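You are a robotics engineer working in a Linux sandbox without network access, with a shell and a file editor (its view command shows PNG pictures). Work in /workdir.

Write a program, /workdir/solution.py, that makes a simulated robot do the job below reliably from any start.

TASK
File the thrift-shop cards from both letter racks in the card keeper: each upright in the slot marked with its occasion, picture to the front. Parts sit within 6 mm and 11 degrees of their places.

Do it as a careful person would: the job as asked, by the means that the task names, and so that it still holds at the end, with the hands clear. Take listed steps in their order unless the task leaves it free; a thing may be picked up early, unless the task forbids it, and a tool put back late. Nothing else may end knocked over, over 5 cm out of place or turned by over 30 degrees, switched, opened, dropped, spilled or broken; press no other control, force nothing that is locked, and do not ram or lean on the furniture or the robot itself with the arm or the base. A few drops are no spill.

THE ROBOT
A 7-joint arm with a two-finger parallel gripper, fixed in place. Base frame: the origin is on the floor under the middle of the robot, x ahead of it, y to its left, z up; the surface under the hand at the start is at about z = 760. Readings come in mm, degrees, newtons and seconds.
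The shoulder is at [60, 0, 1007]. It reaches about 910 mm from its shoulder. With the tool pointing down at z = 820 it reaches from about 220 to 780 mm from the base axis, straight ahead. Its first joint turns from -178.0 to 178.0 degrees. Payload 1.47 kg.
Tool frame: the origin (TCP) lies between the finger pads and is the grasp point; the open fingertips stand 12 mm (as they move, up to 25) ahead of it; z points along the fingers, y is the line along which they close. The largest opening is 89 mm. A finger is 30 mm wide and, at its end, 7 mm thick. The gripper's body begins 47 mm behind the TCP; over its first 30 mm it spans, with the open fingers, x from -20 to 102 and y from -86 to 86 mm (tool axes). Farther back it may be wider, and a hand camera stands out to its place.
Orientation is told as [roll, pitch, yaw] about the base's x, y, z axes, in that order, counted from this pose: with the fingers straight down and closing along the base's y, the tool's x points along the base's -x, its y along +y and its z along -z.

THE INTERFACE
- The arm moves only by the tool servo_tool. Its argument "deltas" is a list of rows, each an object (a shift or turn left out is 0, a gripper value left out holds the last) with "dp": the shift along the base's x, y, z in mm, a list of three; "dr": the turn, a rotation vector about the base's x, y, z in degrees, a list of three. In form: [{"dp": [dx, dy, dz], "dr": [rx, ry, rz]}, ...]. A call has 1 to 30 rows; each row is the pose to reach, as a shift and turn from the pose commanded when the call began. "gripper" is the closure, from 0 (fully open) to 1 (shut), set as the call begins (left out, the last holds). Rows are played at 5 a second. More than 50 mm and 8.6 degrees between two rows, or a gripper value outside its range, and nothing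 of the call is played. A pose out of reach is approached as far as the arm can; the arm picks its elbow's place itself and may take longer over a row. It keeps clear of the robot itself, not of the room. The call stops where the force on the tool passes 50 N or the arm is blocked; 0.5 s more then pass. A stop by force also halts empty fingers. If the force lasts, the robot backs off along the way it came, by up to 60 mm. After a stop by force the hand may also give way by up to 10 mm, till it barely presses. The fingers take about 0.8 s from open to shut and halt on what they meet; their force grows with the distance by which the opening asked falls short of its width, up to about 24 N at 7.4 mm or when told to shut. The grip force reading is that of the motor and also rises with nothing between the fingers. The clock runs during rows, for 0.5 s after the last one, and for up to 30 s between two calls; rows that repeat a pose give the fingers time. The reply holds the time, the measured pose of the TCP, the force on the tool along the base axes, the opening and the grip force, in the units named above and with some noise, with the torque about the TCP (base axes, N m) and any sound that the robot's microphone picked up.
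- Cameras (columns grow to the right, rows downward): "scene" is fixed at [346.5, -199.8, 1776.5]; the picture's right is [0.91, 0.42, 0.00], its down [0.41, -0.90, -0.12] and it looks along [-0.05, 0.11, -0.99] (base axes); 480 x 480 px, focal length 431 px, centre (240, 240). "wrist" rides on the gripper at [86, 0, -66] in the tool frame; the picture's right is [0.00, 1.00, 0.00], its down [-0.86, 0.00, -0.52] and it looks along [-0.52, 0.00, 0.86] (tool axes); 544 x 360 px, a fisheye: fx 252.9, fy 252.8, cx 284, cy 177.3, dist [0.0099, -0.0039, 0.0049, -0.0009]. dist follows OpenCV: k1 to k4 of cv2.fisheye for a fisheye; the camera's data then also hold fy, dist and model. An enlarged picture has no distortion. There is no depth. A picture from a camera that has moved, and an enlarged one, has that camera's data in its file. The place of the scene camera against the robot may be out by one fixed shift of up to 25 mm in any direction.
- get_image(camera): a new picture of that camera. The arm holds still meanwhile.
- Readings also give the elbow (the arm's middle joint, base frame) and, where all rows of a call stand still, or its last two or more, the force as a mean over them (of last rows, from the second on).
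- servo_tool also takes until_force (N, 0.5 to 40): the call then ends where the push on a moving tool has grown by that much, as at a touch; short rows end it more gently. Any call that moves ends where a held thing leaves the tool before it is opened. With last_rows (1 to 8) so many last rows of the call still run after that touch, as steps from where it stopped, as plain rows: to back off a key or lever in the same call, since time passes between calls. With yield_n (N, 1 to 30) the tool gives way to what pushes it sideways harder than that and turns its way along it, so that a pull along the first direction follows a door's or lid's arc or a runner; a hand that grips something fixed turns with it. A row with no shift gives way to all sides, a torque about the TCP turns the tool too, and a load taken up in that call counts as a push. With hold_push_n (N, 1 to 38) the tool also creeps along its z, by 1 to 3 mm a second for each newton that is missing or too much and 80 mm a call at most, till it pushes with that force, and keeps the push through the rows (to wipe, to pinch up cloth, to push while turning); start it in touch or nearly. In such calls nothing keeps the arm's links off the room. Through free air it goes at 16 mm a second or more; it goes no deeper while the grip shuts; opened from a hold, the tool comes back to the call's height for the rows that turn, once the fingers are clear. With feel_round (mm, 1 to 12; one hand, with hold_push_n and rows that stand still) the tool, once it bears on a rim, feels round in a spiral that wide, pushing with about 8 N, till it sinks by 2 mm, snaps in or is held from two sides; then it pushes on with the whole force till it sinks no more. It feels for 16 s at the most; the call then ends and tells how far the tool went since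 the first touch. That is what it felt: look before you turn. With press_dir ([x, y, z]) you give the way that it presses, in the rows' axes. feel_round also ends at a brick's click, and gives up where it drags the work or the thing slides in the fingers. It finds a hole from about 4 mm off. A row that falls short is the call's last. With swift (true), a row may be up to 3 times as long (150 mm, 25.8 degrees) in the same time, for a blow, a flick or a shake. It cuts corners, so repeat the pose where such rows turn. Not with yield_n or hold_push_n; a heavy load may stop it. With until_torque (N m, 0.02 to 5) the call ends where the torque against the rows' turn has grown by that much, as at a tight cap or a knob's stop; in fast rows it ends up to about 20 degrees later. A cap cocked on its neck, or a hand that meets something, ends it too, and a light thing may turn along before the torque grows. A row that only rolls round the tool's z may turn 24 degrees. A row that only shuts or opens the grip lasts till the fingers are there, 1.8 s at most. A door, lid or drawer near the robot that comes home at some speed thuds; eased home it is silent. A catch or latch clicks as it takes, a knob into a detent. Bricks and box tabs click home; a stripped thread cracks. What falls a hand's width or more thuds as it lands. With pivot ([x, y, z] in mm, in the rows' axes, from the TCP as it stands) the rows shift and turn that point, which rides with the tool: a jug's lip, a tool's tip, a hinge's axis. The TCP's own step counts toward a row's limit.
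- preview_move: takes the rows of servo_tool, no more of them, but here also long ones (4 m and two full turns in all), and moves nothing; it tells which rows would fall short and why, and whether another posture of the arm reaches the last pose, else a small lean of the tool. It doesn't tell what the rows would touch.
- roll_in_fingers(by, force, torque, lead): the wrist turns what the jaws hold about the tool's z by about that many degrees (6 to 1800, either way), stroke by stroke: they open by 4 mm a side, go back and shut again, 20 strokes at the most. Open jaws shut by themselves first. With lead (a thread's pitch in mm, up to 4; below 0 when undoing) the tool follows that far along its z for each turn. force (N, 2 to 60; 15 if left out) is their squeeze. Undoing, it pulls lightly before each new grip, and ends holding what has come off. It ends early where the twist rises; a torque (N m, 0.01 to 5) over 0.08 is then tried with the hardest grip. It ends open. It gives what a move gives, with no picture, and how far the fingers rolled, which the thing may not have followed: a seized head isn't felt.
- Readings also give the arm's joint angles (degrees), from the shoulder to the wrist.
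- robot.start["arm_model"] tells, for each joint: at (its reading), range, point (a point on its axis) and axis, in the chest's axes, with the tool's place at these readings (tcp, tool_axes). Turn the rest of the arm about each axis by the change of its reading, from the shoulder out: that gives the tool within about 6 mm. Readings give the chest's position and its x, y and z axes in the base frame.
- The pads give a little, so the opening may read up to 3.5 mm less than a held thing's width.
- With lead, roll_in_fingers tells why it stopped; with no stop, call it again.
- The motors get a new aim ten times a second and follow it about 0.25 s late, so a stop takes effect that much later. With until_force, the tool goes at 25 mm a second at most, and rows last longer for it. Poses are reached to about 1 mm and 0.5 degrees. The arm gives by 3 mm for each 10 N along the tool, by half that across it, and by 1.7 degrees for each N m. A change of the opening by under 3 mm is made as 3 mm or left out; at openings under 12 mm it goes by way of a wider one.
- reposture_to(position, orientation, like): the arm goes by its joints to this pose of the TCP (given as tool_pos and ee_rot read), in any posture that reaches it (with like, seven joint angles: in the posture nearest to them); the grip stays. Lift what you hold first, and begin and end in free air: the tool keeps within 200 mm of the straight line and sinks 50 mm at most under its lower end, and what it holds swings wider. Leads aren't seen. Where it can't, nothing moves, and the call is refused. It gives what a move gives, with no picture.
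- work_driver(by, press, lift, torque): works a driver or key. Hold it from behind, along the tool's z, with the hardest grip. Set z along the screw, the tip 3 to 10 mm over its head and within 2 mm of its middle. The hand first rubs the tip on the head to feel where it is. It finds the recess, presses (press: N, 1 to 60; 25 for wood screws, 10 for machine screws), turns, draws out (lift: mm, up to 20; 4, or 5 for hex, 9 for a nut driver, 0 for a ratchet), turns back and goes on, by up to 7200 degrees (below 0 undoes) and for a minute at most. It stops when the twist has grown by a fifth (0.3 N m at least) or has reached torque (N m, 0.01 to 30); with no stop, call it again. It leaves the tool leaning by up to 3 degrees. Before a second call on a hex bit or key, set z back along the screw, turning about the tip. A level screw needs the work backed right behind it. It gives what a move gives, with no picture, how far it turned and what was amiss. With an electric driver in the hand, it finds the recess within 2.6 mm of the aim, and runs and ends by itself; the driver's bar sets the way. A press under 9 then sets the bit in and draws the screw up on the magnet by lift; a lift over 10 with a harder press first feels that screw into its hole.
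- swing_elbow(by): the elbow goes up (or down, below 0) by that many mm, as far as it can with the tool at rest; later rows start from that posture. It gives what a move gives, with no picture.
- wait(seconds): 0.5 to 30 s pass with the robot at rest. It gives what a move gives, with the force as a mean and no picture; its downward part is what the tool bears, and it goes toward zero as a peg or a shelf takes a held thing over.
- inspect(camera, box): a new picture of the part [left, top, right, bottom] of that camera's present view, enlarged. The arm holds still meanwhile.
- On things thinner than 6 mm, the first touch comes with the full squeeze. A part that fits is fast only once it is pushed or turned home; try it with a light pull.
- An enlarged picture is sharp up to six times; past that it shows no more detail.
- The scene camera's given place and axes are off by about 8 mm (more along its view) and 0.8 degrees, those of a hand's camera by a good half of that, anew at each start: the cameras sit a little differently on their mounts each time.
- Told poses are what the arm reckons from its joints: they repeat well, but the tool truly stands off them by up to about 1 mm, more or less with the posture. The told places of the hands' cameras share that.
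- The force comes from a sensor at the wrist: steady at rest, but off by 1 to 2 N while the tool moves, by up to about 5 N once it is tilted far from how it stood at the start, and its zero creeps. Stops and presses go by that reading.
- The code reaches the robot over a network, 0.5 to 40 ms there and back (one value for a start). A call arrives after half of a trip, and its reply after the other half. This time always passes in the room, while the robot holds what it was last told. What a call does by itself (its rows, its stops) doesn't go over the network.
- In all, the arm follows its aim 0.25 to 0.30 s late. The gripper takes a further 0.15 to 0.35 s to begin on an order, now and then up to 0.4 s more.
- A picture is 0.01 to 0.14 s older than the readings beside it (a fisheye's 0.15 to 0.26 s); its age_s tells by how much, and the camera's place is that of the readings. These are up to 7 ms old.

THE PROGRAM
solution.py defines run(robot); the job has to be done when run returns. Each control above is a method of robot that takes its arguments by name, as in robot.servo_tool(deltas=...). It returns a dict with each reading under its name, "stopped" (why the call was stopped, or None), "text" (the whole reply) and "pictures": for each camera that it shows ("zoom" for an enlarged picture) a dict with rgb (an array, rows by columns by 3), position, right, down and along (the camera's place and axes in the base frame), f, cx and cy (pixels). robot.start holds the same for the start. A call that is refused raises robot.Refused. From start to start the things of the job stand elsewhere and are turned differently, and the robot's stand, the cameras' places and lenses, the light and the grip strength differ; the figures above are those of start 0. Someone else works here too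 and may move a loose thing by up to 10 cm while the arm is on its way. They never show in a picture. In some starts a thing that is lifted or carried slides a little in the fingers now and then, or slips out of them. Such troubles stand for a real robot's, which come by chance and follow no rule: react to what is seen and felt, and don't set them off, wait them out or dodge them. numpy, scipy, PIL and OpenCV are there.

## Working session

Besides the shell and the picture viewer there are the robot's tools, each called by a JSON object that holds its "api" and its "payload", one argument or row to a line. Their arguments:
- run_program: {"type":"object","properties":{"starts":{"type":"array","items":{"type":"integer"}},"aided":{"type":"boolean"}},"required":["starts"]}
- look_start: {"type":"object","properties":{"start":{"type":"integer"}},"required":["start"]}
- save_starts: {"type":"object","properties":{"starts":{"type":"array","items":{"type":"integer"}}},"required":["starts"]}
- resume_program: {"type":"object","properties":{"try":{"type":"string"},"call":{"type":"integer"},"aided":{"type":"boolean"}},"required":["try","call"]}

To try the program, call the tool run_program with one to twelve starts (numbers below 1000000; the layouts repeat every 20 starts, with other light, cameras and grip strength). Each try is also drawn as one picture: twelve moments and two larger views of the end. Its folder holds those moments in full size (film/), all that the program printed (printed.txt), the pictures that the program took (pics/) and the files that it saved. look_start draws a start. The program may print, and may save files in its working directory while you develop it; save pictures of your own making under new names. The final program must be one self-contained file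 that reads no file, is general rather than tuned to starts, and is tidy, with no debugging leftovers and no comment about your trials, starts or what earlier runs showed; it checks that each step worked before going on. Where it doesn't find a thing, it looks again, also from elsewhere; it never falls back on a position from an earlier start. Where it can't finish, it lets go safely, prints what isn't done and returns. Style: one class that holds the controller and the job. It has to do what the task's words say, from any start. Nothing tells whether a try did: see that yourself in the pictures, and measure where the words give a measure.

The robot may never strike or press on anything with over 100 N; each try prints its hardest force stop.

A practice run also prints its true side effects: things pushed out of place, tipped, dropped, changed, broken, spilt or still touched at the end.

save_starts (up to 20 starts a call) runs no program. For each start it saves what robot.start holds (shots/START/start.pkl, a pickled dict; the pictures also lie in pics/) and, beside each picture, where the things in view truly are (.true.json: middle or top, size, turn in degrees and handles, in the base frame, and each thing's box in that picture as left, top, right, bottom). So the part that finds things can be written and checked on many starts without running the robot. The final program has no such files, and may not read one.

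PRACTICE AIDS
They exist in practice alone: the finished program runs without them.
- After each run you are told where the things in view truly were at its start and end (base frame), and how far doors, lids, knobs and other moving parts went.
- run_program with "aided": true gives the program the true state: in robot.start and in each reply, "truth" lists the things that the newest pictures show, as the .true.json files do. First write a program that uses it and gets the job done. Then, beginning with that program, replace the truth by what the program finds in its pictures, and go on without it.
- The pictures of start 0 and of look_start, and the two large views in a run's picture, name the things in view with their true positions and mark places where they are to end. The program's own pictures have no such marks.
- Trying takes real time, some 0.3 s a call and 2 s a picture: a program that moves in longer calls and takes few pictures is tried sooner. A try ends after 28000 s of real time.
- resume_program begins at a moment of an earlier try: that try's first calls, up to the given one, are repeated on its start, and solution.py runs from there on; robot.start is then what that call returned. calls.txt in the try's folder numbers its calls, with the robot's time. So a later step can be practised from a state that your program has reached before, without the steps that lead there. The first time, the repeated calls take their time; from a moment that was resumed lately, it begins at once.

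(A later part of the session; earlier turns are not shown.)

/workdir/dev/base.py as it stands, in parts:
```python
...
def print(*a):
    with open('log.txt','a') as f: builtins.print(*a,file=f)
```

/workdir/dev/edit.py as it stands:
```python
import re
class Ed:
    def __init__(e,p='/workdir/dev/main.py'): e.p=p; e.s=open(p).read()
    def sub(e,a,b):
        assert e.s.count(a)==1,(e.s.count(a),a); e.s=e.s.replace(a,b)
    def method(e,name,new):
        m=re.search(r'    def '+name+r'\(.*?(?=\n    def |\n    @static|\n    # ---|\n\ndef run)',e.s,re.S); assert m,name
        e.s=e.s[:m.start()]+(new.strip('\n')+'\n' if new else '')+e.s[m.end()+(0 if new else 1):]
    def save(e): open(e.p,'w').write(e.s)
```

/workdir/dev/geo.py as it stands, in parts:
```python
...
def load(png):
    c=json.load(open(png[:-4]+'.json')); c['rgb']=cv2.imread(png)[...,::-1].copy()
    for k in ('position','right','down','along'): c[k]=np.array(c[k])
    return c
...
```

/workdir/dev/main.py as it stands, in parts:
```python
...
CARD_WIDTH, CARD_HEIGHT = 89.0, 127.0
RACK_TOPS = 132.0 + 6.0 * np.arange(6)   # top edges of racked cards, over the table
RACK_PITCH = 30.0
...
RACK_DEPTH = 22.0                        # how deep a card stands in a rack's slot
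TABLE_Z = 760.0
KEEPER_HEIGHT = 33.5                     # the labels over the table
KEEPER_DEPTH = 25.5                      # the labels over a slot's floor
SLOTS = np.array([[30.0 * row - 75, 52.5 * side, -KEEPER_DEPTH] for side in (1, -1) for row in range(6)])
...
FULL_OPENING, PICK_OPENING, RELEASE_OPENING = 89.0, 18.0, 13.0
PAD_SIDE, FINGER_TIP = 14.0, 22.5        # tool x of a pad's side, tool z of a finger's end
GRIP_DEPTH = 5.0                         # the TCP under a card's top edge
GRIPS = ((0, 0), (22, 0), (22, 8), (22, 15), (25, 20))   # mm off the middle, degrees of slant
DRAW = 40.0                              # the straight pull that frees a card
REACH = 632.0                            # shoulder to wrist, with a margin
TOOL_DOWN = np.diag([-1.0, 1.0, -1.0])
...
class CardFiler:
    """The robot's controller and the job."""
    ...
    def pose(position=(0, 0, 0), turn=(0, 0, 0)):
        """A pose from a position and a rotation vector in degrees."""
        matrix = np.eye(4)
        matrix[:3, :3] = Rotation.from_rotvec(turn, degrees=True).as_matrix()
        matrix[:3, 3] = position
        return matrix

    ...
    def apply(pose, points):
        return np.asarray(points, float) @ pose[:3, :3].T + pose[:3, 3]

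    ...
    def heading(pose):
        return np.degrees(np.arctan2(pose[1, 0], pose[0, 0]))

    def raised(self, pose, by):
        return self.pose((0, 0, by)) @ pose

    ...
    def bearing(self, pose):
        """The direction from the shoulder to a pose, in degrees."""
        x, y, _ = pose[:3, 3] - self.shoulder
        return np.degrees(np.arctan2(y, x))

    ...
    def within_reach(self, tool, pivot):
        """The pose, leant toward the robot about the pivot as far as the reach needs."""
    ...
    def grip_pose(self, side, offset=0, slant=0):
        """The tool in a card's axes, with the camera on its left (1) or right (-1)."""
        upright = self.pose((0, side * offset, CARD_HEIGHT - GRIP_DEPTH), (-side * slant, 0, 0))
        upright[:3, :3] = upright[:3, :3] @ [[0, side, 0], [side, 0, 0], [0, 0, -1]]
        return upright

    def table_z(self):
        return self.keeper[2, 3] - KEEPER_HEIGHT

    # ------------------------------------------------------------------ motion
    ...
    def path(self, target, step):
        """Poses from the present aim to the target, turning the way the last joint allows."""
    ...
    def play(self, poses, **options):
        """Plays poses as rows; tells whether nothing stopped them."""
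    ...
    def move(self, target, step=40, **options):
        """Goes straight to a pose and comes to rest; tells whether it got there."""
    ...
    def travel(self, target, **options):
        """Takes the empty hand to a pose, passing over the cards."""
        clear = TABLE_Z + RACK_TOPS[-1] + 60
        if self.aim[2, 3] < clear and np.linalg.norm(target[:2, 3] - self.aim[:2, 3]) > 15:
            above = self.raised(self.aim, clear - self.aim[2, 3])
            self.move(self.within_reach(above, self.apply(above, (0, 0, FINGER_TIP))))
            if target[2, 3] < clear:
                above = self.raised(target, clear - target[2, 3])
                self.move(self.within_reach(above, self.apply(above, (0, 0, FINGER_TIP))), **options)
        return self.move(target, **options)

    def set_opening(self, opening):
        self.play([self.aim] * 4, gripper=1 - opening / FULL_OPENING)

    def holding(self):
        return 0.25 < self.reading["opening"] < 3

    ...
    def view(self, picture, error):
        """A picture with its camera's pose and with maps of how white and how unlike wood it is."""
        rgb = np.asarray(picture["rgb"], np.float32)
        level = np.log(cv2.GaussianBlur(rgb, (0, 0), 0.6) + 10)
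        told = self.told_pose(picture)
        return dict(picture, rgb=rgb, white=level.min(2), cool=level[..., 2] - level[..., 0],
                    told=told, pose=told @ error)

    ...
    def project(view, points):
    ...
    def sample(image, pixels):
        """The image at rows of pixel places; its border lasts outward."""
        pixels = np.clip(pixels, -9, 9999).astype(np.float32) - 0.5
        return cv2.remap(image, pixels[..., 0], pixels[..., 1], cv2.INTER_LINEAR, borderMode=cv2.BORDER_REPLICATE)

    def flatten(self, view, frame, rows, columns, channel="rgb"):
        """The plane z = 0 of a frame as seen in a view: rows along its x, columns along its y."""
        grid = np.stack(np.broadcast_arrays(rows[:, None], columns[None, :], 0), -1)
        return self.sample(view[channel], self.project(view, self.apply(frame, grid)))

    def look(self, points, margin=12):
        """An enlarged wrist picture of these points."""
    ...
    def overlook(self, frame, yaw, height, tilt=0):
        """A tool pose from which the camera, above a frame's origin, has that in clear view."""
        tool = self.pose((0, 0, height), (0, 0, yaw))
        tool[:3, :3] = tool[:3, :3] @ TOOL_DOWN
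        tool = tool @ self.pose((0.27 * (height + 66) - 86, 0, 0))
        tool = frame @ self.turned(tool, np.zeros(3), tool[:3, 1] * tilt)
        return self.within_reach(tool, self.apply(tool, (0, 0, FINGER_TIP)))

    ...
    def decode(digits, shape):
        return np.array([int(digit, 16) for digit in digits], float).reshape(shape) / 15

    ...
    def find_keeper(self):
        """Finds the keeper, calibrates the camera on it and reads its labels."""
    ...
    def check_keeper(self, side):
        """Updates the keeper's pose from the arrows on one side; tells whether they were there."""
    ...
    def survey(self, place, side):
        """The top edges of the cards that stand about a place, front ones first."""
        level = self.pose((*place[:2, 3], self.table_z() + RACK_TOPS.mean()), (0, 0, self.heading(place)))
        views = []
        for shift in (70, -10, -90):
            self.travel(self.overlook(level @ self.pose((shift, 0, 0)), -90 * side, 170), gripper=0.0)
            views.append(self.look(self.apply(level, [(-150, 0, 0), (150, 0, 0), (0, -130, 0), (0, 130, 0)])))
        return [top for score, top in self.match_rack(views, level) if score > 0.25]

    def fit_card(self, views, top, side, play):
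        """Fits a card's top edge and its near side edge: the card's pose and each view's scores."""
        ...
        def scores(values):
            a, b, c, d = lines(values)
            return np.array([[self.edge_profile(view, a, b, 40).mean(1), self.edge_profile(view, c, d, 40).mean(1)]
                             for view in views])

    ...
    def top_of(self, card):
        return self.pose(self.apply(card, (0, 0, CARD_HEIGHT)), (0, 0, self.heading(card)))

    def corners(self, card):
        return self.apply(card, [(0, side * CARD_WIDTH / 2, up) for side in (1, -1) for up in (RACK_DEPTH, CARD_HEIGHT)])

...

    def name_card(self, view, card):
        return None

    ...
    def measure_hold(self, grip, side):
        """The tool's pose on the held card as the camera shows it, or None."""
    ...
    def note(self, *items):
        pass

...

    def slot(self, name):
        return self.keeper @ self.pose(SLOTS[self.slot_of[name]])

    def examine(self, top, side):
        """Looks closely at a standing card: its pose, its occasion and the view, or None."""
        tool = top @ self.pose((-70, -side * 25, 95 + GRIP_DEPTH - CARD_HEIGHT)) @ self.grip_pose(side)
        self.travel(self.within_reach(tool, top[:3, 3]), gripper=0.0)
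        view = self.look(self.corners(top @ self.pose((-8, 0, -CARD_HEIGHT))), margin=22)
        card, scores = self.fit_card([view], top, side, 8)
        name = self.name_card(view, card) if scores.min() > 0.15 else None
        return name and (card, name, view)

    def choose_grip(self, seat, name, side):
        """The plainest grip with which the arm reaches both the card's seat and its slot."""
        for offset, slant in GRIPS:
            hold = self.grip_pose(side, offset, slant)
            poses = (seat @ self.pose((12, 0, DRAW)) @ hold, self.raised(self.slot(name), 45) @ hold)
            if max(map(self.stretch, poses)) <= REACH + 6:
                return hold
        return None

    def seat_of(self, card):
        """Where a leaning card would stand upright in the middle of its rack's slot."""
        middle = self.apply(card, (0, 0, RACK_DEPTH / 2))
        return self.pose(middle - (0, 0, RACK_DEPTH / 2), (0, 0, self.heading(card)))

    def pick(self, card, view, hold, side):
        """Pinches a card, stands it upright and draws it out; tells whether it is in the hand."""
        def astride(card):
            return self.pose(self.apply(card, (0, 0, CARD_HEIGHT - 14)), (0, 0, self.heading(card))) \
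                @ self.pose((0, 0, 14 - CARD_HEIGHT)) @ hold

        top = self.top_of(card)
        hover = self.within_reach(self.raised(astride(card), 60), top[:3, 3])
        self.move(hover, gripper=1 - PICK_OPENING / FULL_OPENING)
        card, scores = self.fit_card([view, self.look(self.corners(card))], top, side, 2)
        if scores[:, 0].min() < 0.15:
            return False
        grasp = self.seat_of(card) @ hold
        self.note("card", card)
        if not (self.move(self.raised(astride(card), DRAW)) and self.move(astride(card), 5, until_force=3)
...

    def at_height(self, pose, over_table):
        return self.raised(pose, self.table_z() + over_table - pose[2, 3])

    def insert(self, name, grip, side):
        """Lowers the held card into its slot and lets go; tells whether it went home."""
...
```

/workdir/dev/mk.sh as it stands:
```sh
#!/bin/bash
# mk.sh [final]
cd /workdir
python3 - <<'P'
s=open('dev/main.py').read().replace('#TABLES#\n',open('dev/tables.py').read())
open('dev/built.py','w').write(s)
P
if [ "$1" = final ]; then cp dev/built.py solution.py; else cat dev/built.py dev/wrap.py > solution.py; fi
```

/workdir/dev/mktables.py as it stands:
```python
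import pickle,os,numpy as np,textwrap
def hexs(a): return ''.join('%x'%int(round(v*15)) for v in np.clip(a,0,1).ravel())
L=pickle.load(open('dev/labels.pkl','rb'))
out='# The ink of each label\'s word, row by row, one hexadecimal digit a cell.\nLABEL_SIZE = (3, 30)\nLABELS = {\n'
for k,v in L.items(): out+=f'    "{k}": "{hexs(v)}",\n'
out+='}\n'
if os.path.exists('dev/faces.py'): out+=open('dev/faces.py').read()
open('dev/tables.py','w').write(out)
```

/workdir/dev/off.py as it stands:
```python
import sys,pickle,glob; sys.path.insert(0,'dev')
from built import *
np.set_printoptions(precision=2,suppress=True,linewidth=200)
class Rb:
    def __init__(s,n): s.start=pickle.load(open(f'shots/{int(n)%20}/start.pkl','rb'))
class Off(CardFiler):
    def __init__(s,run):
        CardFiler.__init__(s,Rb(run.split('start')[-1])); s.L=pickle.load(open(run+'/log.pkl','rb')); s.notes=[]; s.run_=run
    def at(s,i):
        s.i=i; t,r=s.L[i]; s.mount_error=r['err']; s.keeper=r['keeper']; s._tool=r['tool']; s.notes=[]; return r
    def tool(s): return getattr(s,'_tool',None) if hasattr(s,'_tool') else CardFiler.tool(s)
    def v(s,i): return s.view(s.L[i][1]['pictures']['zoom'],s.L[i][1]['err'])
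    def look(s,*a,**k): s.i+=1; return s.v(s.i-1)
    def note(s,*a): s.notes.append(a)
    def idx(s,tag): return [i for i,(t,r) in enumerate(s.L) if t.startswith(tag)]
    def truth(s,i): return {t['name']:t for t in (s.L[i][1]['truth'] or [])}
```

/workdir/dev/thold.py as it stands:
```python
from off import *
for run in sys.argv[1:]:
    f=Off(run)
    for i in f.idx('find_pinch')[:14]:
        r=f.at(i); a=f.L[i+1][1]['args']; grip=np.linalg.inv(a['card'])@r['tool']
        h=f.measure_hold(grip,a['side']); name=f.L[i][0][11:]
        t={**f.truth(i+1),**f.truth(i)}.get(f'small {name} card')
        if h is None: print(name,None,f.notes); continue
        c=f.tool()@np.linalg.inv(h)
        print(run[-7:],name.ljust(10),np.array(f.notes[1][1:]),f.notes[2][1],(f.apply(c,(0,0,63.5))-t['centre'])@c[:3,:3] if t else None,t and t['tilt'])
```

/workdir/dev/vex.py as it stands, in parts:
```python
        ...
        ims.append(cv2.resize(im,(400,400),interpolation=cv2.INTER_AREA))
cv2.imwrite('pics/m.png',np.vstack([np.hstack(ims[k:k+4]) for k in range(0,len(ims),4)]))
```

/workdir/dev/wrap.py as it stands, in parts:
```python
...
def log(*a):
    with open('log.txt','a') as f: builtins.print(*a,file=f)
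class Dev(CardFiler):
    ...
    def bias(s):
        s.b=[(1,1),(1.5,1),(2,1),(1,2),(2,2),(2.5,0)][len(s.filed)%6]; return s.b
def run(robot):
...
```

```bash
cd /workdir; cat > /tmp/e.py <<'P'
import sys; sys.path.insert(0,'/workdir/dev')
from edit import Ed
e=Ed()
e.sub('''        shifts = np.arange(-1.5, 1.6, 0.1)[:, None, None] * tool[:3, 1]
        white = self.sample(view["white"], self.project(view, line + shifts))
        white = white[np.argmax(white[:, :40].sum(1))]
''','''        shifts = np.arange(-2.5, 2.6, 0.1)[:, None, None] * tool[:3, 1]
        white = cv2.blur(self.sample(view["white"], self.project(view, line + shifts)), (1, 7)).max(0)
''')
e.sub('''        for weights, spans, steps in (((1, 0), (play, 0, 4, 0), (0.4, 1, 0.5, 1)),
                                      ((0, 1), (0, 20, 0, 8), (1, 0.5, 1, 0.4)),
                                      ((1, 0.5), (0.6, 0, 0.6, 0), (0.1, 1, 0.15, 1)),
                                      ((0, 1), (0, 1.5, 0, 0.8), (1, 0.15, 1, 0.1))):
            axes = [np.arange(-span, span + step / 2, step) for span, step in zip(spans, steps)]
            values = best + np.stack(np.meshgrid(*axes), -1).reshape(-1, 4)
            best = values[np.argmax(np.dot(weights, scores(values).sum(0)))]
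''','''        for edge, first_view, spans, steps in ((0, 0, (play, 0, 4, 0), (0.4, 1, 0.5, 1)),
                                               (0, -1, (1.5, 0, 1, 0), (0.1, 1, 0.2, 1)),
                                               (1, 0, (0, 10, 0, 8), (1, 0.4, 1, 0.2))):
            axes = [np.arange(-span, span + step / 2, step) for span, step in zip(spans, steps)]
            values = best + np.stack(np.meshgrid(*axes), -1).reshape(-1, 4)
            best = values[np.argmax(scores(values)[first_view:, edge].sum(0))]
''')
e.sub('''"""Fits a card's top edge and its near side edge: the card's pose and each view's scores."""''','''"""Fits a card's top and near side edge, the last view being edge-on: its pose and each view's scores."""''')
e.method('face_print','''
    def face_print(self, view, card, margin=0):
        """The light and dark of a card's face, a millimetre a pixel."""
        frame = card @ self.pose((-0.5, 0, CARD_HEIGHT - 5 - FACE_SPAN / 2), (0, 90, 0))
        axis = np.arange(-FACE_SPAN / 2 - margin + 0.25, FACE_SPAN / 2 + margin, 0.5)
        level = np.log(self.flatten(view, frame, axis, -axis) + 10).mean(2)
        return cv2.resize(level, None, fx=0.5, fy=0.5, interpolation=cv2.INTER_AREA)
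''')
e.sub("FULL_OPENING, PICK","FACE_SPAN = 80                           # the square of a face by which a card is named\n\nFULL_OPENING, PICK")
e.save()
P
python3 /tmp/e.py; bash dev/mk.sh; python3 dev/thold.py runs/008_start0 runs/008_start14 runs/008_start2 | awk 'NR%3==0'
cat > dev/faces0.py <<'P'
from off import *
# collect face prints (margin 10) centred with the true lateral place
D=[]
for run in sys.argv[1:]:
    f=Off(run)
    for i in f.idx('pick'):
        r=f.at(i); name=f.L[i][0][5:]; a=r['args']; V=[f.v(i-1),f.v(i)]
        t={**f.truth(i-1),**f.truth(i)}[f'small {name} card']
        top=f.pose(f.apply(f.pose(t['centre'],(0,0,t['yaw']+90)),(6.6,0,63.2)),(0,0,t['yaw']+90))
        if abs(top[2,3]-a['top'][2,3])>4: continue
        top[2,3]=a['top'][2,3]
        c,sc=f.fit_card(V,top,a['side'],6); e=f.apply(np.linalg.inv(c),t['centre'])-(0,0,63.5)
        print(run[5:],name.ljust(10),f.notes[-1][1],sc.ravel(),e)
        D.append((run,name,f.face_print(V[0],c,10),e[1]))
pickle.dump(D,open('dev/faces0.pkl','wb'))
N=sorted({d[1] for d in D}); R=sorted({d[0] for d in D})
M=np.zeros((100*len(R),100*len(N)))
for run,n,p,e in D: M[100*R.index(run):][:100,100*N.index(n):][:,:100]=(p-p.min())/np.ptp(p)*255
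cv2.imwrite('pics/m.png',cv2.resize(M,None,fx=1.3,fy=1.3).astype(np.uint8))
P
python3 dev/faces0.py runs/008_start*
```

```text
_start0 new home   [39.63 84.   12.13] [-1.   -0.34 -0.11] [ 0.09 -1.36 -0.29] 0
_start0 valentine  [40.78 97.   16.47] [-0.36  1.25 -0.09] [-0.2   0.52  0.29] 0
_start0 birthday   [30.38 84.   -0.29] [-0.51  0.39 -0.18] [-0.49 -0.2   0.71] 0
start14 halloween  [43.   85.   15.24] [-0.72 -0.24  0.23] [ 0.53 -0.26  0.13] 1
start14 new home   [43.09 85.   15.06] [-0.72 -0.24  0.45] [0.25 0.34 0.32] 0
start14 new baby   [47.01 93.   22.68] [-0.97  0.82  0.18] [ 0.37  1.08 -0.62] 0
start14 good luck  [ 39.26 102.    17.05] [-0.69 -1.95  0.08] [ 0.68 -0.84 -0.25] 0
start14 good luck  [ 39.31 103.    16.53] [-0.41 -2.04  0.29] [ 0.28 -1.55 -0.4 ] 0
_start2 birthday   [ 21.82 102.    -0.55] [-1.43 -2.01  0.06] [-0.08 -2.47  3.37] 1
_start2 birthday   [ 22.25 103.     1.12] [-1.64 -2.16  0.13] [ 0.51 -2.27  3.98] 0
_start2 easter     [ 21.92 102.     0.53] [-1.67 -2.04  0.13] [ 0.53 -2.84  3.5 ] 0
_start2 easter     [ 21.59 102.    -0.22] [-1.67 -2.04  0.13] [ 0.31 -3.19  3.71] 0
_start2 wedding    [ 21.37 101.    -0.15] [-0.97 -1.83 -0.02] [ 0.68 -2.76  3.38] 0
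008_start0 halloween  [-0.1  0.  -0.4  5.8] [-0.7   0.83  0.84  0.9 ] [-0.12 -0.05  0.37]
008_start0 thank-you  [-0.1 -0.8 -0.2  6.8] [-0.02  0.7   0.73  0.82] [0.98 0.78 0.38]
008_start0 new home   [-0.1 -1.6 -0.3  6.8] [0.66 0.82 0.79 0.85] [0.97 1.57 0.38]
008_start0 christmas  [-0.4 -0.4 -0.5  6.2] [-0.68  0.86  0.81  0.9 ] [0.61 0.35 0.41]
008_start0 new baby   [-0.1 -0.8 -0.4  6.4] [-0.3   0.82  0.76  0.87] [0.53 0.75 0.38]
008_start0 valentine  [-0.5 -1.2 -0.7  6. ] [-0.04  0.58  0.76  0.91] [0.48 1.13 0.41]
008_start0 wedding    [-0.5 -0.4 -0.1  6.4] [-0.    0.42  0.67  0.32] [0.94 0.39 0.42]
008_start0 good luck  [-0.7 -0.4 -0.   6. ] [-0.14  0.43  0.73  0.78] [0.7  0.4  0.44]
008_start0 birthday   [-0.4  0.4 -0.   6.2] [0.03 0.5  0.72 0.83] [ 0.62 -0.4   0.41]
008_start0 easter     [-1.  -0.4 -0.   6. ] [-0.06  0.34  0.72  0.64] [0.99 0.4  0.47]
008_start0 get-well   [-0.4 -2.  -0.1  5.6] [0.26 0.39 0.81 0.66] [-0.05  1.99  0.4 ]
008_start0 good luck  [-5.8 -6.   1.9 -0.4] [-0.13  0.04  0.72  0.81] [-1.03  6.02  2.71]
008_start0 valentine  [ -6.5 -10.   -0.5  -5.2] [0.06 0.02 0.16 0.07] [-5.7  10.    2.98]
008_start0 good luck  [-5.9 -3.6  1.8 -0.4] [-0.16  0.04  0.74  0.81] [-1.01  3.62  2.71]
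008_start14 halloween  [ 0.9  0.  -0.   6.2] [-0.01  0.83  0.86  0.89] [-0.74 -0.    0.9 ]
008_start14 thank-you  [ 0.4  0.  -0.   5.8] [-0.29  0.68  0.75  0.84] [-0.68 -0.    0.96]
008_start14 new home   [ 0.4  0.  -0.   6.2] [0.49 0.8  0.8  0.88] [-0.25 -0.    0.95]
008_start14 christmas  [ 0.5  0.  -0.   6.2] [0.63 0.87 0.81 0.9 ] [-0.35  0.    0.94]
008_start14 new baby   [ 0.9  0.8 -0.   5.8] [-0.32  0.82  0.73  0.87] [-1.18 -0.8   0.91]
008_start14 valentine  [ 1.2  2.8 -0.   5.4] [0.25 0.7  0.79 0.86] [-1.92 -2.8   0.89]
008_start14 wedding    [ 0.6 -1.2  0.7  6.4] [-0.03  0.52  0.64  0.29] [-0.21  1.29  0.93]
008_start14 good luck  [0.8 0.4 0.4 6.2] [-0.24  0.41  0.72  0.61] [-0.65 -0.35  0.91]
008_start14 birthday   [1.1 0.4 0.3 6.4] [0.23 0.5  0.7  0.73] [-0.73 -0.36  0.87]
008_start14 easter     [1.  0.  0.1 6.8] [-0.05  0.45  0.75  0.28] [-0.19  0.01  0.88]
008_start14 get-well   [ 0.5 -1.6  0.2  6. ] [-0.35  0.36  0.83  0.49] [-0.56  1.62  0.94]
008_start14 halloween  [-4.  -2.8  1.8 -2.4] [-0.16  0.08  0.82  0.86] [-5.28  2.88 -2.49]
008_start2 good luck  [ 0.5 -1.2  0.2  6.4] [0.61 0.57 0.67 0.75] [ 0.25  1.22 -2.4 ]
008_start2 birthday   [ 0.5 -0.4  0.2  6.4] [0.56 0.47 0.71 0.77] [ 0.25  0.42 -2.4 ]
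008_start2 easter     [ 0.7 -1.6  0.2  6. ] [0.53 0.43 0.7  0.45] [-0.41  1.63 -2.42]
008_start2 wedding    [ 0.2 -0.4 -0.   6.2] [-0.    0.41  0.66  0.47] [ 0.32  0.4  -2.37]
008_start2 halloween  [1.1 0.  0.2 6. ] [-0.15  0.82  0.83  0.89] [-0.81  0.03 -2.47]
008_start2 thank-you  [0.9 1.2 0.6 6.2] [-0.22  0.37  0.7   0.81] [-0.39 -1.12 -2.45]
008_start2 new home   [ 0.4 -0.4  0.2  6.2] [-0.4   0.82  0.78  0.88] [ 0.12  0.42 -2.39]
008_start2 new baby   [ 3.   3.6 -0.5  6.6] [-0.06  0.43  0.54  0.68] [-2.66 -3.68  3.27]
008_start2 new baby   [ 0.7 -0.8 -0.1  6.2] [0.63 0.81 0.76 0.85] [-0.18  0.79 -2.43]
008_start2 thank-you  [1.  0.  0.5 6.8] [0.68 0.55 0.7  0.64] [ 0.21  0.07 -2.46]
008_start2 new home   [ 1.  -0.4  0.3  6.4] [-0.44  0.74  0.78  0.86] [-0.25  0.44 -2.46]
008_start2 valentine  [0.4 2.8 0.2 5.6] [-0.41  0.83  0.81  0.87] [-0.58 -2.78 -2.39]
008_start2 new home   [0.9 0.  0.3 6.2] [-0.27  0.74  0.76  0.85] [-0.38  0.04 -2.45]
```

View /workdir/pics/m.png

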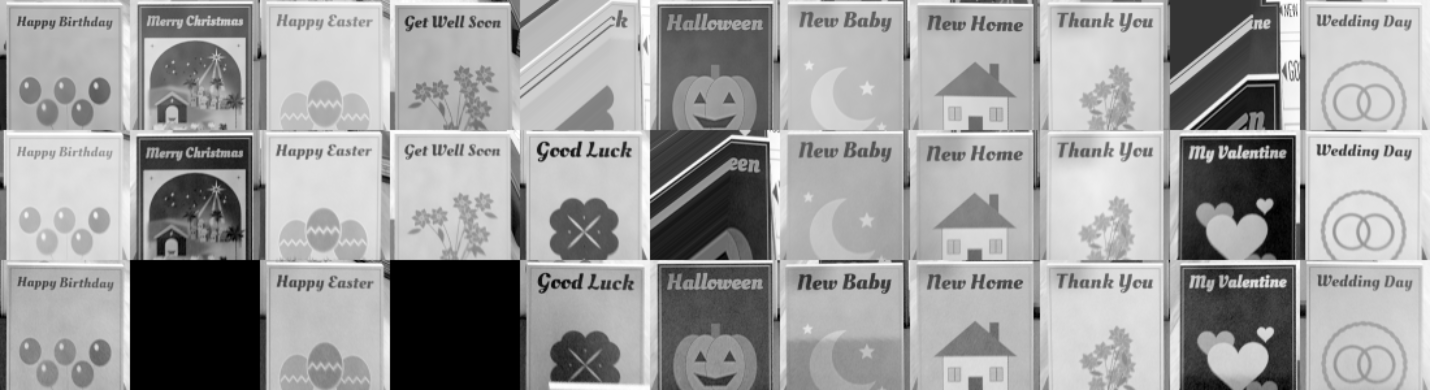

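```bash
cd /workdir; cat > dev/faces1.py <<'P'
import pickle,cv2,numpy as np
D=[d for d in pickle.load(open('dev/faces0.pkl','rb')) if abs(d[3])<2.85]
N=sorted({d[1] for d in D}); R=sorted({d[0] for d in D})
def centred(p,e): return cv2.warpAffine(p,np.float32([[1,0,e],[0,1,0]]),(100,100),borderMode=cv2.BORDER_REPLICATE)
for label,(r0,r1),cell in (('title2',(13,29),2),('title2.67',(13,29),80/30),('face5',(10,90),5),('face4',(10,90),4)):
    res=[]
    for src in R[:2]:
        T={}
        for run,n,p,e in D:
            if run==src and n not in T:
                q=centred(p,e)[r0:r1,10:90]; t=cv2.resize(q,(round(80/cell),round((r1-r0)/cell)),interpolation=cv2.INTER_AREA)
                t=np.round((t-t.min())/np.ptp(t)*15).astype(np.float32); T[n]=cv2.resize(t,(80,r1-r0),interpolation=cv2.INTER_CUBIC)
        for run,n,p,e in D:
            if run==src: continue
            g=cv2.GaussianBlur(p,(0,0),cell*0.4)[r0-5:r1+5]; S={}
            for k,t in T.items():
                _,m,_,(x,y)=cv2.minMaxLoc(cv2.matchTemplate(g,t,cv2.TM_CCOEFF_NORMED)); S[k]=(m,10-x-e,y-5)
            o=max(v[0] for k,v in S.items() if k!=n); res.append((S[n][0],o,S[n][0]-o,S[n][1],S[n][2]))
    res=np.array(res); print(label,t.size,'min',res.min(0).round(2),'med',np.median(res,0).round(2),'max',res.max(0).round(2))
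P
python3 dev/faces1.py
```

```text
title2 1280 min [ 0.91  0.68  0.08 -2.63 -2.  ] med [ 0.94  0.75  0.18 -0.03  0.  ] max [0.97 0.87 0.25 2.   2.  ]
title2.67 1280 min [ 0.91  0.75  0.05 -2.63 -2.  ] med [ 0.94  0.82  0.13 -0.03  0.  ] max [0.97 0.88 0.2  2.   2.  ]
face5 6400 min [ 0.63  0.27 -0.05 -2.63 -2.  ] med [ 0.96  0.67  0.27 -0.05  0.  ] max [0.99 0.76 0.67 2.   2.  ]
face4 6400 min [ 0.63  0.25 -0.   -2.63 -2.  ] med [ 0.96  0.65  0.29 -0.05  0.  ] max [0.98 0.74 0.7  2.   2.  ]
```

```bash
cd /workdir; cat > dev/faces1.py <<'P'
import pickle,cv2,numpy as np
D=[d for d in pickle.load(open('dev/faces0.pkl','rb')) if abs(d[3])<2.85]
N=sorted({d[1] for d in D}); R=sorted({d[0] for d in D})
def centred(p,e): return cv2.warpAffine(p,np.float32([[1,0,e],[0,1,0]]),(100,100),borderMode=cv2.BORDER_REPLICATE)
for (r0,r1),cell,w in (((13,29),2,9),((13,29),2,15),((13,29),2,25),((14,26),2,15),((14,26),(2,3),15)):
    res=[]; hp=lambda a:a-cv2.blur(a,(w,1)); cx,cy=cell if isinstance(cell,tuple) else (cell,cell)
    for src in R[:2]:
        T={}
        for run,n,p,e in D:
            if run==src and n not in T:
                q=centred(p,e)[r0:r1,10:90]; t=cv2.resize(q,(round(80/cx),round((r1-r0)/cy)),interpolation=cv2.INTER_AREA)
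                t=np.round((t-t.min())/np.ptp(t)*15).astype(np.float32); T[n]=hp(cv2.resize(t,(80,r1-r0),interpolation=cv2.INTER_CUBIC))
        for run,n,p,e in D:
            if run==src: continue
            g=hp(cv2.GaussianBlur(p,(0,0),0.8)[r0-5:r1+5]); S={}
            for k,t in T.items():
                _,m,_,(x,y)=cv2.minMaxLoc(cv2.matchTemplate(g,t,cv2.TM_CCOEFF_NORMED)); S[k]=(m,10-x-e,y-5)
            o=max(v[0] for k,v in S.items() if k!=n); res.append((S[n][0],o,S[n][0]-o,S[n][1],S[n][2]))
            if abs(S[n][1])>1.8 and w==9: print(src,run,n,S[n],e)
    res=np.array(res); print(r0,cell,w,'min',res.min(0).round(2),'med',np.median(res,0).round(2),'max',res.max(0).round(2))
P
python3 dev/faces1.py
```

```text
runs/008_start0 runs/008_start14 new home (0.9059804081916809, np.float64(2.0000000000000284), 0) -2.842170943040401e-14
runs/008_start0 runs/008_start14 new baby (0.9411389231681824, np.float64(1.8000000000000114), 0) -0.8000000000000114
runs/008_start0 runs/008_start2 new home (0.8751468658447266, np.float64(1.960730271264481), -1) 0.03926972873551904
runs/008_start14 runs/008_start0 valentine (0.8554925918579102, np.float64(-2.1253867384975536), -1) 1.1253867384975536
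runs/008_start14 runs/008_start2 good luck (0.8495951890945435, np.float64(-2.224776314237431), 2) 1.224776314237431
runs/008_start14 runs/008_start2 easter (0.8148512840270996, np.float64(-2.6254720075835962), 1) 1.6254720075835962
13 2 9 min [ 0.78  0.32  0.18 -2.63 -1.  ] med [ 0.87  0.38  0.46 -0.03  0.  ] max [0.96 0.72 0.57 2.   2.  ]
13 2 15 min [ 0.8   0.3   0.23 -2.63 -2.  ] med [ 0.87  0.4   0.47 -0.03  0.  ] max [0.95 0.69 0.55 2.   2.  ]
13 2 25 min [ 0.77  0.29  0.19 -2.63 -2.  ] med [ 0.86  0.4   0.44 -0.03  0.  ] max [0.94 0.71 0.59 2.   2.  ]
14 2 15 min [ 0.79  0.32  0.21 -2.63 -1.  ] med [ 0.87  0.43  0.44 -0.03  0.  ] max [0.95 0.69 0.57 2.   2.  ]
14 (2, 3) 15 min [ 0.78  0.33  0.2  -2.63 -1.  ] med [ 0.86  0.44  0.41 -0.03  0.  ] max [0.93 0.69 0.53 2.   2.  ]
```

```bash
cd /workdir; cat > dev/faces2.py <<'P'
# builds dev/faces.py (title tables) from dev/faces0.pkl: (run,name,print 100x100 with top edge at row 5,true lateral error)
import pickle,cv2,numpy as np
D=[d for d in pickle.load(open('dev/faces0.pkl','rb')) if abs(d[3])<2.85]
L=list(pickle.load(open('dev/labels.pkl','rb')))
def sh(p,x,y): return cv2.warpAffine(p,np.float32([[1,0,x],[0,1,y]]),p.shape[::-1],flags=cv2.INTER_CUBIC,borderMode=cv2.BORDER_REPLICATE)
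def sub(m,i): return i+(0.5*(m[i-1]-m[i+1])/(m[i-1]-2*m[i]+m[i+1]) if 0<i<len(m)-1 else 0)
out='# The light and dark of each card\'s title, likewise.\nTITLE_SIZE = (4, 40)\nTITLES = {\n'; ims=[]
for n in L[:-1]:
    S=[d for d in D if d[1]==n]; ref=S[0][2][12:28,12:88]; A=[]; off=[]
    for run,_,p,e in S:
        m=cv2.matchTemplate(p[7:33,4:96],ref,cv2.TM_CCOEFF_NORMED); _,mx,_,(x,y)=cv2.minMaxLoc(m)
        if mx<0.8: continue
        dx,dy=sub(m[y],x)-8,sub(m[:,x],y)-5; q=sh(p,-dx,-dy); b=q[14:26,10:90]; A.append((q-b.mean())/b.std()); off.append((dx+e,dy))
    ox,oy=np.median(off,0); q=sh(np.median(A,0).astype(np.float32),ox,oy); ims.append(q[:32])
    t=cv2.resize(q[14:26,10:90],(40,4),interpolation=cv2.INTER_AREA); h=''.join('%x'%v for v in np.round((t-t.min())/np.ptp(t)*15).astype(int).ravel())
    pad=' '*(len(n)+8); out+=f'    "{n}": "{h[:80]}"\n{pad}"{h[80:]}",\n'; print(n,len(A),np.std(off,0).round(2))
open('dev/faces.py','w').write(out+'}\n')
cv2.imwrite('pics/m.png',cv2.resize(np.clip(128+50*np.vstack(ims),0,255).astype(np.uint8),None,fx=3,fy=3))
P
python3 dev/faces2.py; python3 dev/mktables.py
cat > /tmp/e.py <<'P'
import sys; sys.path.insert(0,'/workdir/dev')
from edit import Ed
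e=Ed()
e.sub("FACE_SPAN = 80                           # the square of a face by which a card is named\n\n","")
e.sub("RACK_TOPS = 132.0","TITLE_WIDTH, TITLE_HEIGHT, TITLE_DROP = 80, 12, 15   # a title's box; its middle under the top edge\nRACK_TOPS = 132.0")
e.method('face_print',None)
e.method('name_card','''
    def read_title(self, view, card):
        """The occasion that a card's title names and how far left the title lies, or None."""
        def letters(image):
            return np.float32(image - cv2.blur(image, (61, 1)))

        frame = card @ self.pose((-0.5, 0, CARD_HEIGHT - TITLE_DROP), (0, 90, 0))
        rows, columns = (np.arange(-half, half, 0.25) + 0.125 for half in (TITLE_HEIGHT / 2 + 4, TITLE_WIDTH / 2 + 10))
        face = np.log(self.flatten(view, frame, rows, -columns) + 10).mean(2)
        face = letters(cv2.GaussianBlur(face, (0, 0), 3.5))
        matches = []
        for name, digits in TITLES.items():
            title = cv2.resize(self.decode(digits, TITLE_SIZE), (4 * TITLE_WIDTH, 4 * TITLE_HEIGHT),
                               interpolation=cv2.INTER_CUBIC)
            _, score, _, (column, _) = cv2.minMaxLoc(cv2.matchTemplate(face, letters(title), cv2.TM_CCOEFF_NORMED))
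            matches.append((score, name, 10 - column / 4))
        (score, name, left), (rival, _, _) = sorted(matches, reverse=True)[:2]
        self.note("title", name, np.array([score, rival, left]))
        return (name, left) if score > max(0.55, rival + 0.08) else None
''')
i=e.s.index("    def slot(self, name):")
e.s=e.s[:i]+'''    def slot(self, name):
        return self.keeper @ self.pose(SLOTS[self.slot_of[name]])

    def look_at_card(self, top, side, back, left, up):
        """A picture of a standing card, with the TCP this far from the middle of its top edge."""
        tool = top @ self.pose((back, side * left, up + GRIP_DEPTH - CARD_HEIGHT)) @ self.grip_pose(side)
        self.travel(self.within_reach(tool, top[:3, 3]), gripper=1 - PICK_OPENING / FULL_OPENING)
        return self.look(self.corners(top @ self.pose((-5, 0, -CARD_HEIGHT))), margin=25)

    def examine(self, top, side, play):
        """Looks at a standing card from the front and from above: its pose and its occasion, or None."""
        views = [self.look_at_card(top, side, -70, -25, 95), self.look_at_card(top, side, 0, 0, 60)]
        card, scores = self.fit_card(views, top, side, play)
        title = scores[-1, 0] > 0.2 and self.read_title(views[0], card)
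        if not title:
            return None
        name, left = title
        return card @ self.pose((0, left, 0)), name

    def seat_of(self, card):
        """Where a leaning card would stand upright in the middle of its rack's slot."""
        middle = self.apply(card, (0, 0, RACK_DEPTH / 2))
        return self.pose(middle - (0, 0, RACK_DEPTH / 2), (0, 0, self.heading(card)))

    def choose_grip(self, seat, name, side):
        """The plainest grip with which the arm reaches both the card's seat and its slot, or None."""
        for offset, slant in GRIPS:
            grip = self.grip_pose(side, offset, slant)
            poses = (seat @ self.pose((12, 0, DRAW)) @ grip, self.raised(self.slot(name), 45) @ grip)
            if max(map(self.stretch, poses)) <= REACH + 6:
                self.note("grip", offset, slant)
                return grip
        return None

    def let_go(self):
        self.set_opening(RELEASE_OPENING)
        self.move(self.raised(self.aim, DRAW), 8)

    def pick(self, card, grip):
        """Pinches a card, stands it upright and draws it out; tells whether it is in the hand."""
        astride = self.pose(self.apply(card, (0, 0, CARD_HEIGHT - 14)) - (0, 0, CARD_HEIGHT - 14),
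                            (0, 0, self.heading(card))) @ grip
        grasp = self.seat_of(card) @ grip
        if (self.move(self.raised(astride, DRAW)) and self.move(astride, 5, until_force=3) and self.move(grasp, 4)):
            unloaded = self.reading["ft_force"][2]
            self.set_opening(0)
            drawn = self.holding() and self.move(self.raised(grasp, DRAW), 5, until_force=3)
            if drawn and self.holding() and unloaded - self.reading["ft_force"][2] < 2:
                return True
            if self.holding():
                self.move(grasp, 3, until_force=6)
        self.let_go()
        return False

    def carry(self, card, hold, **options):
        """Takes the held card's foot to a pose; tells whether it got there, still held."""
        return self.holding() and self.move(self.within_reach(card @ hold, card[:3, 3]), **options) and self.holding()

    def carry_over(self, place, hold):
        """Takes the held card up, clear of all others, and over a place."""
        return (self.carry(self.at_height(self.aim @ np.linalg.inv(hold), CARRY_HEIGHT), hold)
                and self.carry(self.at_height(place, CARRY_HEIGHT), hold))

    def lower(self, slot, hold):
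        """Feels the held card down into a slot; how far it stays over the slot's floor."""
        if (self.carry_over(slot, hold) and self.carry(self.raised(slot, 80), hold, step=5, until_force=3)
                and self.carry(self.raised(slot, KEEPER_DEPTH + 10), hold, step=5, until_force=3)
                and self.move(self.raised(slot, 6) @ hold, 2, until_force=2.5)):
            self.move(self.raised(slot, -4) @ hold, 1, until_force=2)
        return (np.linalg.inv(slot) @ self.tool() @ np.linalg.inv(hold))[2, 3]

    def release(self, home, hold):
        """Rests the card against its slot's back wall, where it stays nearly upright, and lets go."""
        push, tilt = self.bias()
        rest = home @ self.pose((push, 0, RACK_DEPTH), (0, tilt, 0)) @ self.pose((0, 0, -RACK_DEPTH)) @ hold
        self.play([self.raised(self.aim, 1.5)] * 2 + [self.raised(rest, 1.5)] * 2 + [self.raised(rest, 0.3)] * 2)
        self.let_go()

    def bias(self):
        return 1.5, 1

    def insert(self, name, grip, side, seat):
        """Stands the held card in its slot or, failing that, back in its seat."""
        hold = grip
        for nudge in (0, 0, 2, -2, 4, -4, None):
            if not self.carry_over(self.keeper @ self.pose((0, side * 35, 0)), grip):
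                break
            self.check_keeper(side)
            self.note("keeper", self.keeper)
            seen = self.measure_hold(grip, side)
            hold = hold if seen is None else seen
            slot = seat if nudge is None else self.slot(name) @ self.pose((0, nudge, 0))
            gap = self.lower(slot, hold)
            self.note("depth", gap)
            if self.holding() and (gap < 12 or nudge is None):
                self.release(self.raised(slot, gap), hold)
                return
            self.move(self.raised(self.aim, 15))
        self.let_go()

    def stands_filed(self, name, side):
        """Tells whether a card stands in this occasion's slot."""
        top = self.top_of(self.slot(name))
        card, scores = self.fit_card([self.look_at_card(top, side, 0, -25, 90)], top, side, 14)
        return scores[0, 0] > 0.3 and abs(self.heading(np.linalg.inv(top) @ card)) < 3

    def file_card(self, top, side):
        """Files the card with this top edge; tells whether the rack is then as expected."""
        seen = self.examine(top, side, 6)
        if seen is None or seen[1] in self.filed:
            return False
        card, name = seen
        seat = self.seat_of(card)
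        grip = self.choose_grip(seat, name, side)
        if grip is None or not self.pick(card, grip):
            return False
        self.insert(name, grip, side, seat)
        if self.stands_filed(name, side):
            self.filed.add(name)
        return name in self.filed

    def missing(self):
        return [name for name in TITLES if name not in self.filed]

    def empty_rack(self, place):
        """Files the cards that stand about a place, looking afresh when one isn't as expected."""
        side = 1 if self.bearing(place) < self.heading(self.keeper) else -1
        setbacks = 0
        while setbacks < 3 and self.missing():
            before = len(self.filed)
            if all(self.file_card(top, side) for top in self.survey(place, side)):
                return
            setbacks = setbacks + 1 if len(self.filed) == before else 1

    def run(self):
        if not self.find_keeper():
            print("Not done: the card keeper was not found.")
            return
        places = [self.keeper @ self.pose((-40, side * 280, 0)) for side in (1, -1)]
        for place in sorted(places, key=lambda place: np.hypot(*(place[:2, 3] - self.shoulder[:2]))):
            self.empty_rack(place)
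        self.travel(self.overlook(self.keeper, 90 if self.reading["joint angles"][6] > 0 else -90, 280))
        print("Not filed: " + ", ".join(self.missing()) if self.missing() else "All cards are filed.")


def run(robot):
    CardFiler(robot).run()
'''
e.sub('''    def table_z(self):
        return self.keeper[2, 3] - KEEPER_HEIGHT
''','''    def at_height(self, pose, over_table):
        return self.raised(pose, self.keeper[2, 3] - KEEPER_HEIGHT + over_table - pose[2, 3])
''')
e.sub("level = self.pose((*place[:2, 3], self.table_z() + RACK_TOPS.mean()), (0, 0, self.heading(place)))","level = self.at_height(place, RACK_TOPS.mean())")
e.sub("if score > 0.25]","if score > 0.18]")
e.sub("REACH = 632.0 ","CARRY_HEIGHT = RACK_TOPS[-1] + 22        # a carried card's foot over the table\nREACH = 632.0 ")
e.sub('''        clear = TABLE_Z + RACK_TOPS[-1] + 60
        if self.aim[2, 3] < clear and np.linalg.norm(target[:2, 3] - self.aim[:2, 3]) > 15:
            above = self.raised(self.aim, clear - self.aim[2, 3])
            self.move(self.within_reach(above, self.apply(above, (0, 0, FINGER_TIP))))
            if target[2, 3] < clear:
                above = self.raised(target, clear - target[2, 3])
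                self.move(self.within_reach(above, self.apply(above, (0, 0, FINGER_TIP))), **options)
        return self.move(target, **options)
''','''        if np.linalg.norm(target[:2, 3] - self.aim[:2, 3]) > 90:
            for end in (self.aim, target):
                rise = TABLE_Z + RACK_TOPS[-1] + 60 - end[2, 3]
                if rise > 0:
                    above = self.raised(end, rise)
                    self.move(self.within_reach(above, self.apply(above, (0, 0, FINGER_TIP))))
        return self.move(target, **options)
''')
e.save()
w=Ed('/workdir/dev/wrap.py')
w.method('name_card','''
    def examine(s,top,side,play):
        s.cur=None; r=CardFiler.examine(s,top,side,play); s.cur=r and r[1]
        s.pics[-1][1]['found']=r
        if s.T and r:
            card=r[0]; c=s.apply(card,(0,0,63.5)); t=min((t for k,t in s.T.items() if k.startswith('small')),key=lambda t:np.linalg.norm(c-t['centre']))
            tn=t['name'][6:-5]; log('card',r[1],'' if tn==r[1] else 'WRONG '+tn,'err',(c-t['centre'])@card[:3,:3],round(s.heading(card)-t['yaw']-90,1))
        else: log('card',s.cur)
        return r
''')
w.sub("[(1,1),(1.5,1),(2,1),(1,2),(2,2),(2.5,0)][len(s.filed)%6]","[(1.5,0.5),(2,0.5),(2.5,0.5),(2,0),(3,0),(2.5,0)][len(s.filed)%6]")
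w.save()
P
python3 /tmp/e.py; bash dev/mk.sh; grep -n "table_z\|FINGER_SIDE" dev/main.py
cat > /tmp/t.py <<'P'
import sys; sys.path.insert(0,'dev')
from off import *
for run in sorted(glob.glob('runs/008*')):
    f=Off(run)
    for i in f.idx('pick')[:11]:
        r=f.at(i); name=f.L[i][0][5:]; a=r['args']; V=[f.v(i-1),f.v(i)]
        t={**f.truth(i-1),**f.truth(i)}[f'small {name} card']
        c,sc=f.fit_card(V,a['top'],a['side'],6); o=f.read_title(V[0],c); e=f.apply(np.linalg.inv(c),t['centre'])
        print(name,f.notes[-1][1:],e[1].round(1),o and round(o[1]-e[1],1))
P
python3 /tmp/t.py
```

```text
christmas 2 [0.29 0.6 ]
birthday 2 [0.04 0.05]
thank-you 4 [0.36 0.34]
get-well 2 [0.28 0.66]
wedding 3 [0.36 0.12]
new baby 3 [0.66 0.82]
easter 3 [1.   0.52]
halloween 3 [0.18 0.56]
valentine 3 [0.81 0.3 ]
good luck 3 [1.11 0.66]
new home 5 [0.62 0.74]
halloween ('halloween', array([ 0.89,  0.46, -0.25])) -0.2 -0.1
thank-you ('thank-you', array([0.94, 0.49, 0.  ])) 0.6 -0.6
new home ('new home', array([0.9 , 0.65, 0.25])) 1.5 -1.2
christmas ('christmas', array([0.84, 0.41, 0.25])) 0.4 -0.2
new baby ('new baby', array([ 0.93,  0.69, -0.5 ])) 0.5 -1.0
valentine ('valentine', array([ 0.88,  0.4 , -0.25])) 1.4 -1.6
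wedding ('wedding', array([0.83, 0.36, 1.25])) 0.6 0.6
good luck ('good luck', array([0.93, 0.45, 0.25])) 0.2 0.1
birthday ('birthday', array([ 0.84,  0.41, -0.25])) -0.3 0.1
easter ('easter', array([0.89, 0.35, 0.25])) 0.4 -0.2
get-well ('get-well', array([0.89, 0.37, 1.75])) 2.0 -0.3
halloween ('halloween', array([0.89, 0.44, 0.  ])) -0.3 0.3
thank-you ('thank-you', array([0.94, 0.48, 0.  ])) -0.2 0.2
new home ('new home', array([0.91, 0.67, 0.5 ])) -0.3 0.8
christmas ('christmas', array([0.84, 0.41, 0.25])) -0.1 0.3
new baby ('new baby', array([0.93, 0.69, 0.  ])) -0.7 0.7
valentine ('valentine', array([ 0.89,  0.4 , -2.75])) -3.1 0.3
wedding ('wedding', array([0.84, 0.37, 1.  ])) 1.2 -0.2
good luck ('good luck', array([0.94, 0.45, 0.5 ])) -0.4 0.9
birthday ('birthday', array([ 0.85,  0.4 , -0.5 ])) -0.4 -0.1
easter ('easter', array([0.89, 0.36, 1.  ])) 0.1 0.9
get-well ('get-well', array([0.9 , 0.38, 1.75])) 1.5 0.3
good luck ('good luck', array([ 0.91,  0.46, -0.25])) 1.5 -1.8
wedding ('wedding', array([0.57, 0.37, 3.5 ])) 0.8 2.7
birthday ('birthday', array([ 0.82,  0.35, -1.  ])) 0.3 -1.3
easter ('easter', array([0.87, 0.33, 0.  ])) 1.7 -1.7
get-well ('get-well', array([ 0.76,  0.36, -0.25])) 0.4 -0.6
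wedding ('wedding', array([0.62, 0.34, 2.5 ])) 1.1 1.4
get-well ('get-well', array([ 0.8 ,  0.37, -0.25])) 0.5 -0.8
wedding ('wedding', array([0.84, 0.36, 0.5 ])) 0.4 0.1
get-well ('get-well', array([0.83, 0.42, 4.5 ])) 3.9 0.6
halloween ('halloween', array([0.89, 0.47, 0.  ])) 0.1 -0.1
thank-you ('thank-you', array([ 0.94,  0.49, -3.25])) -3.2 -0.1
```

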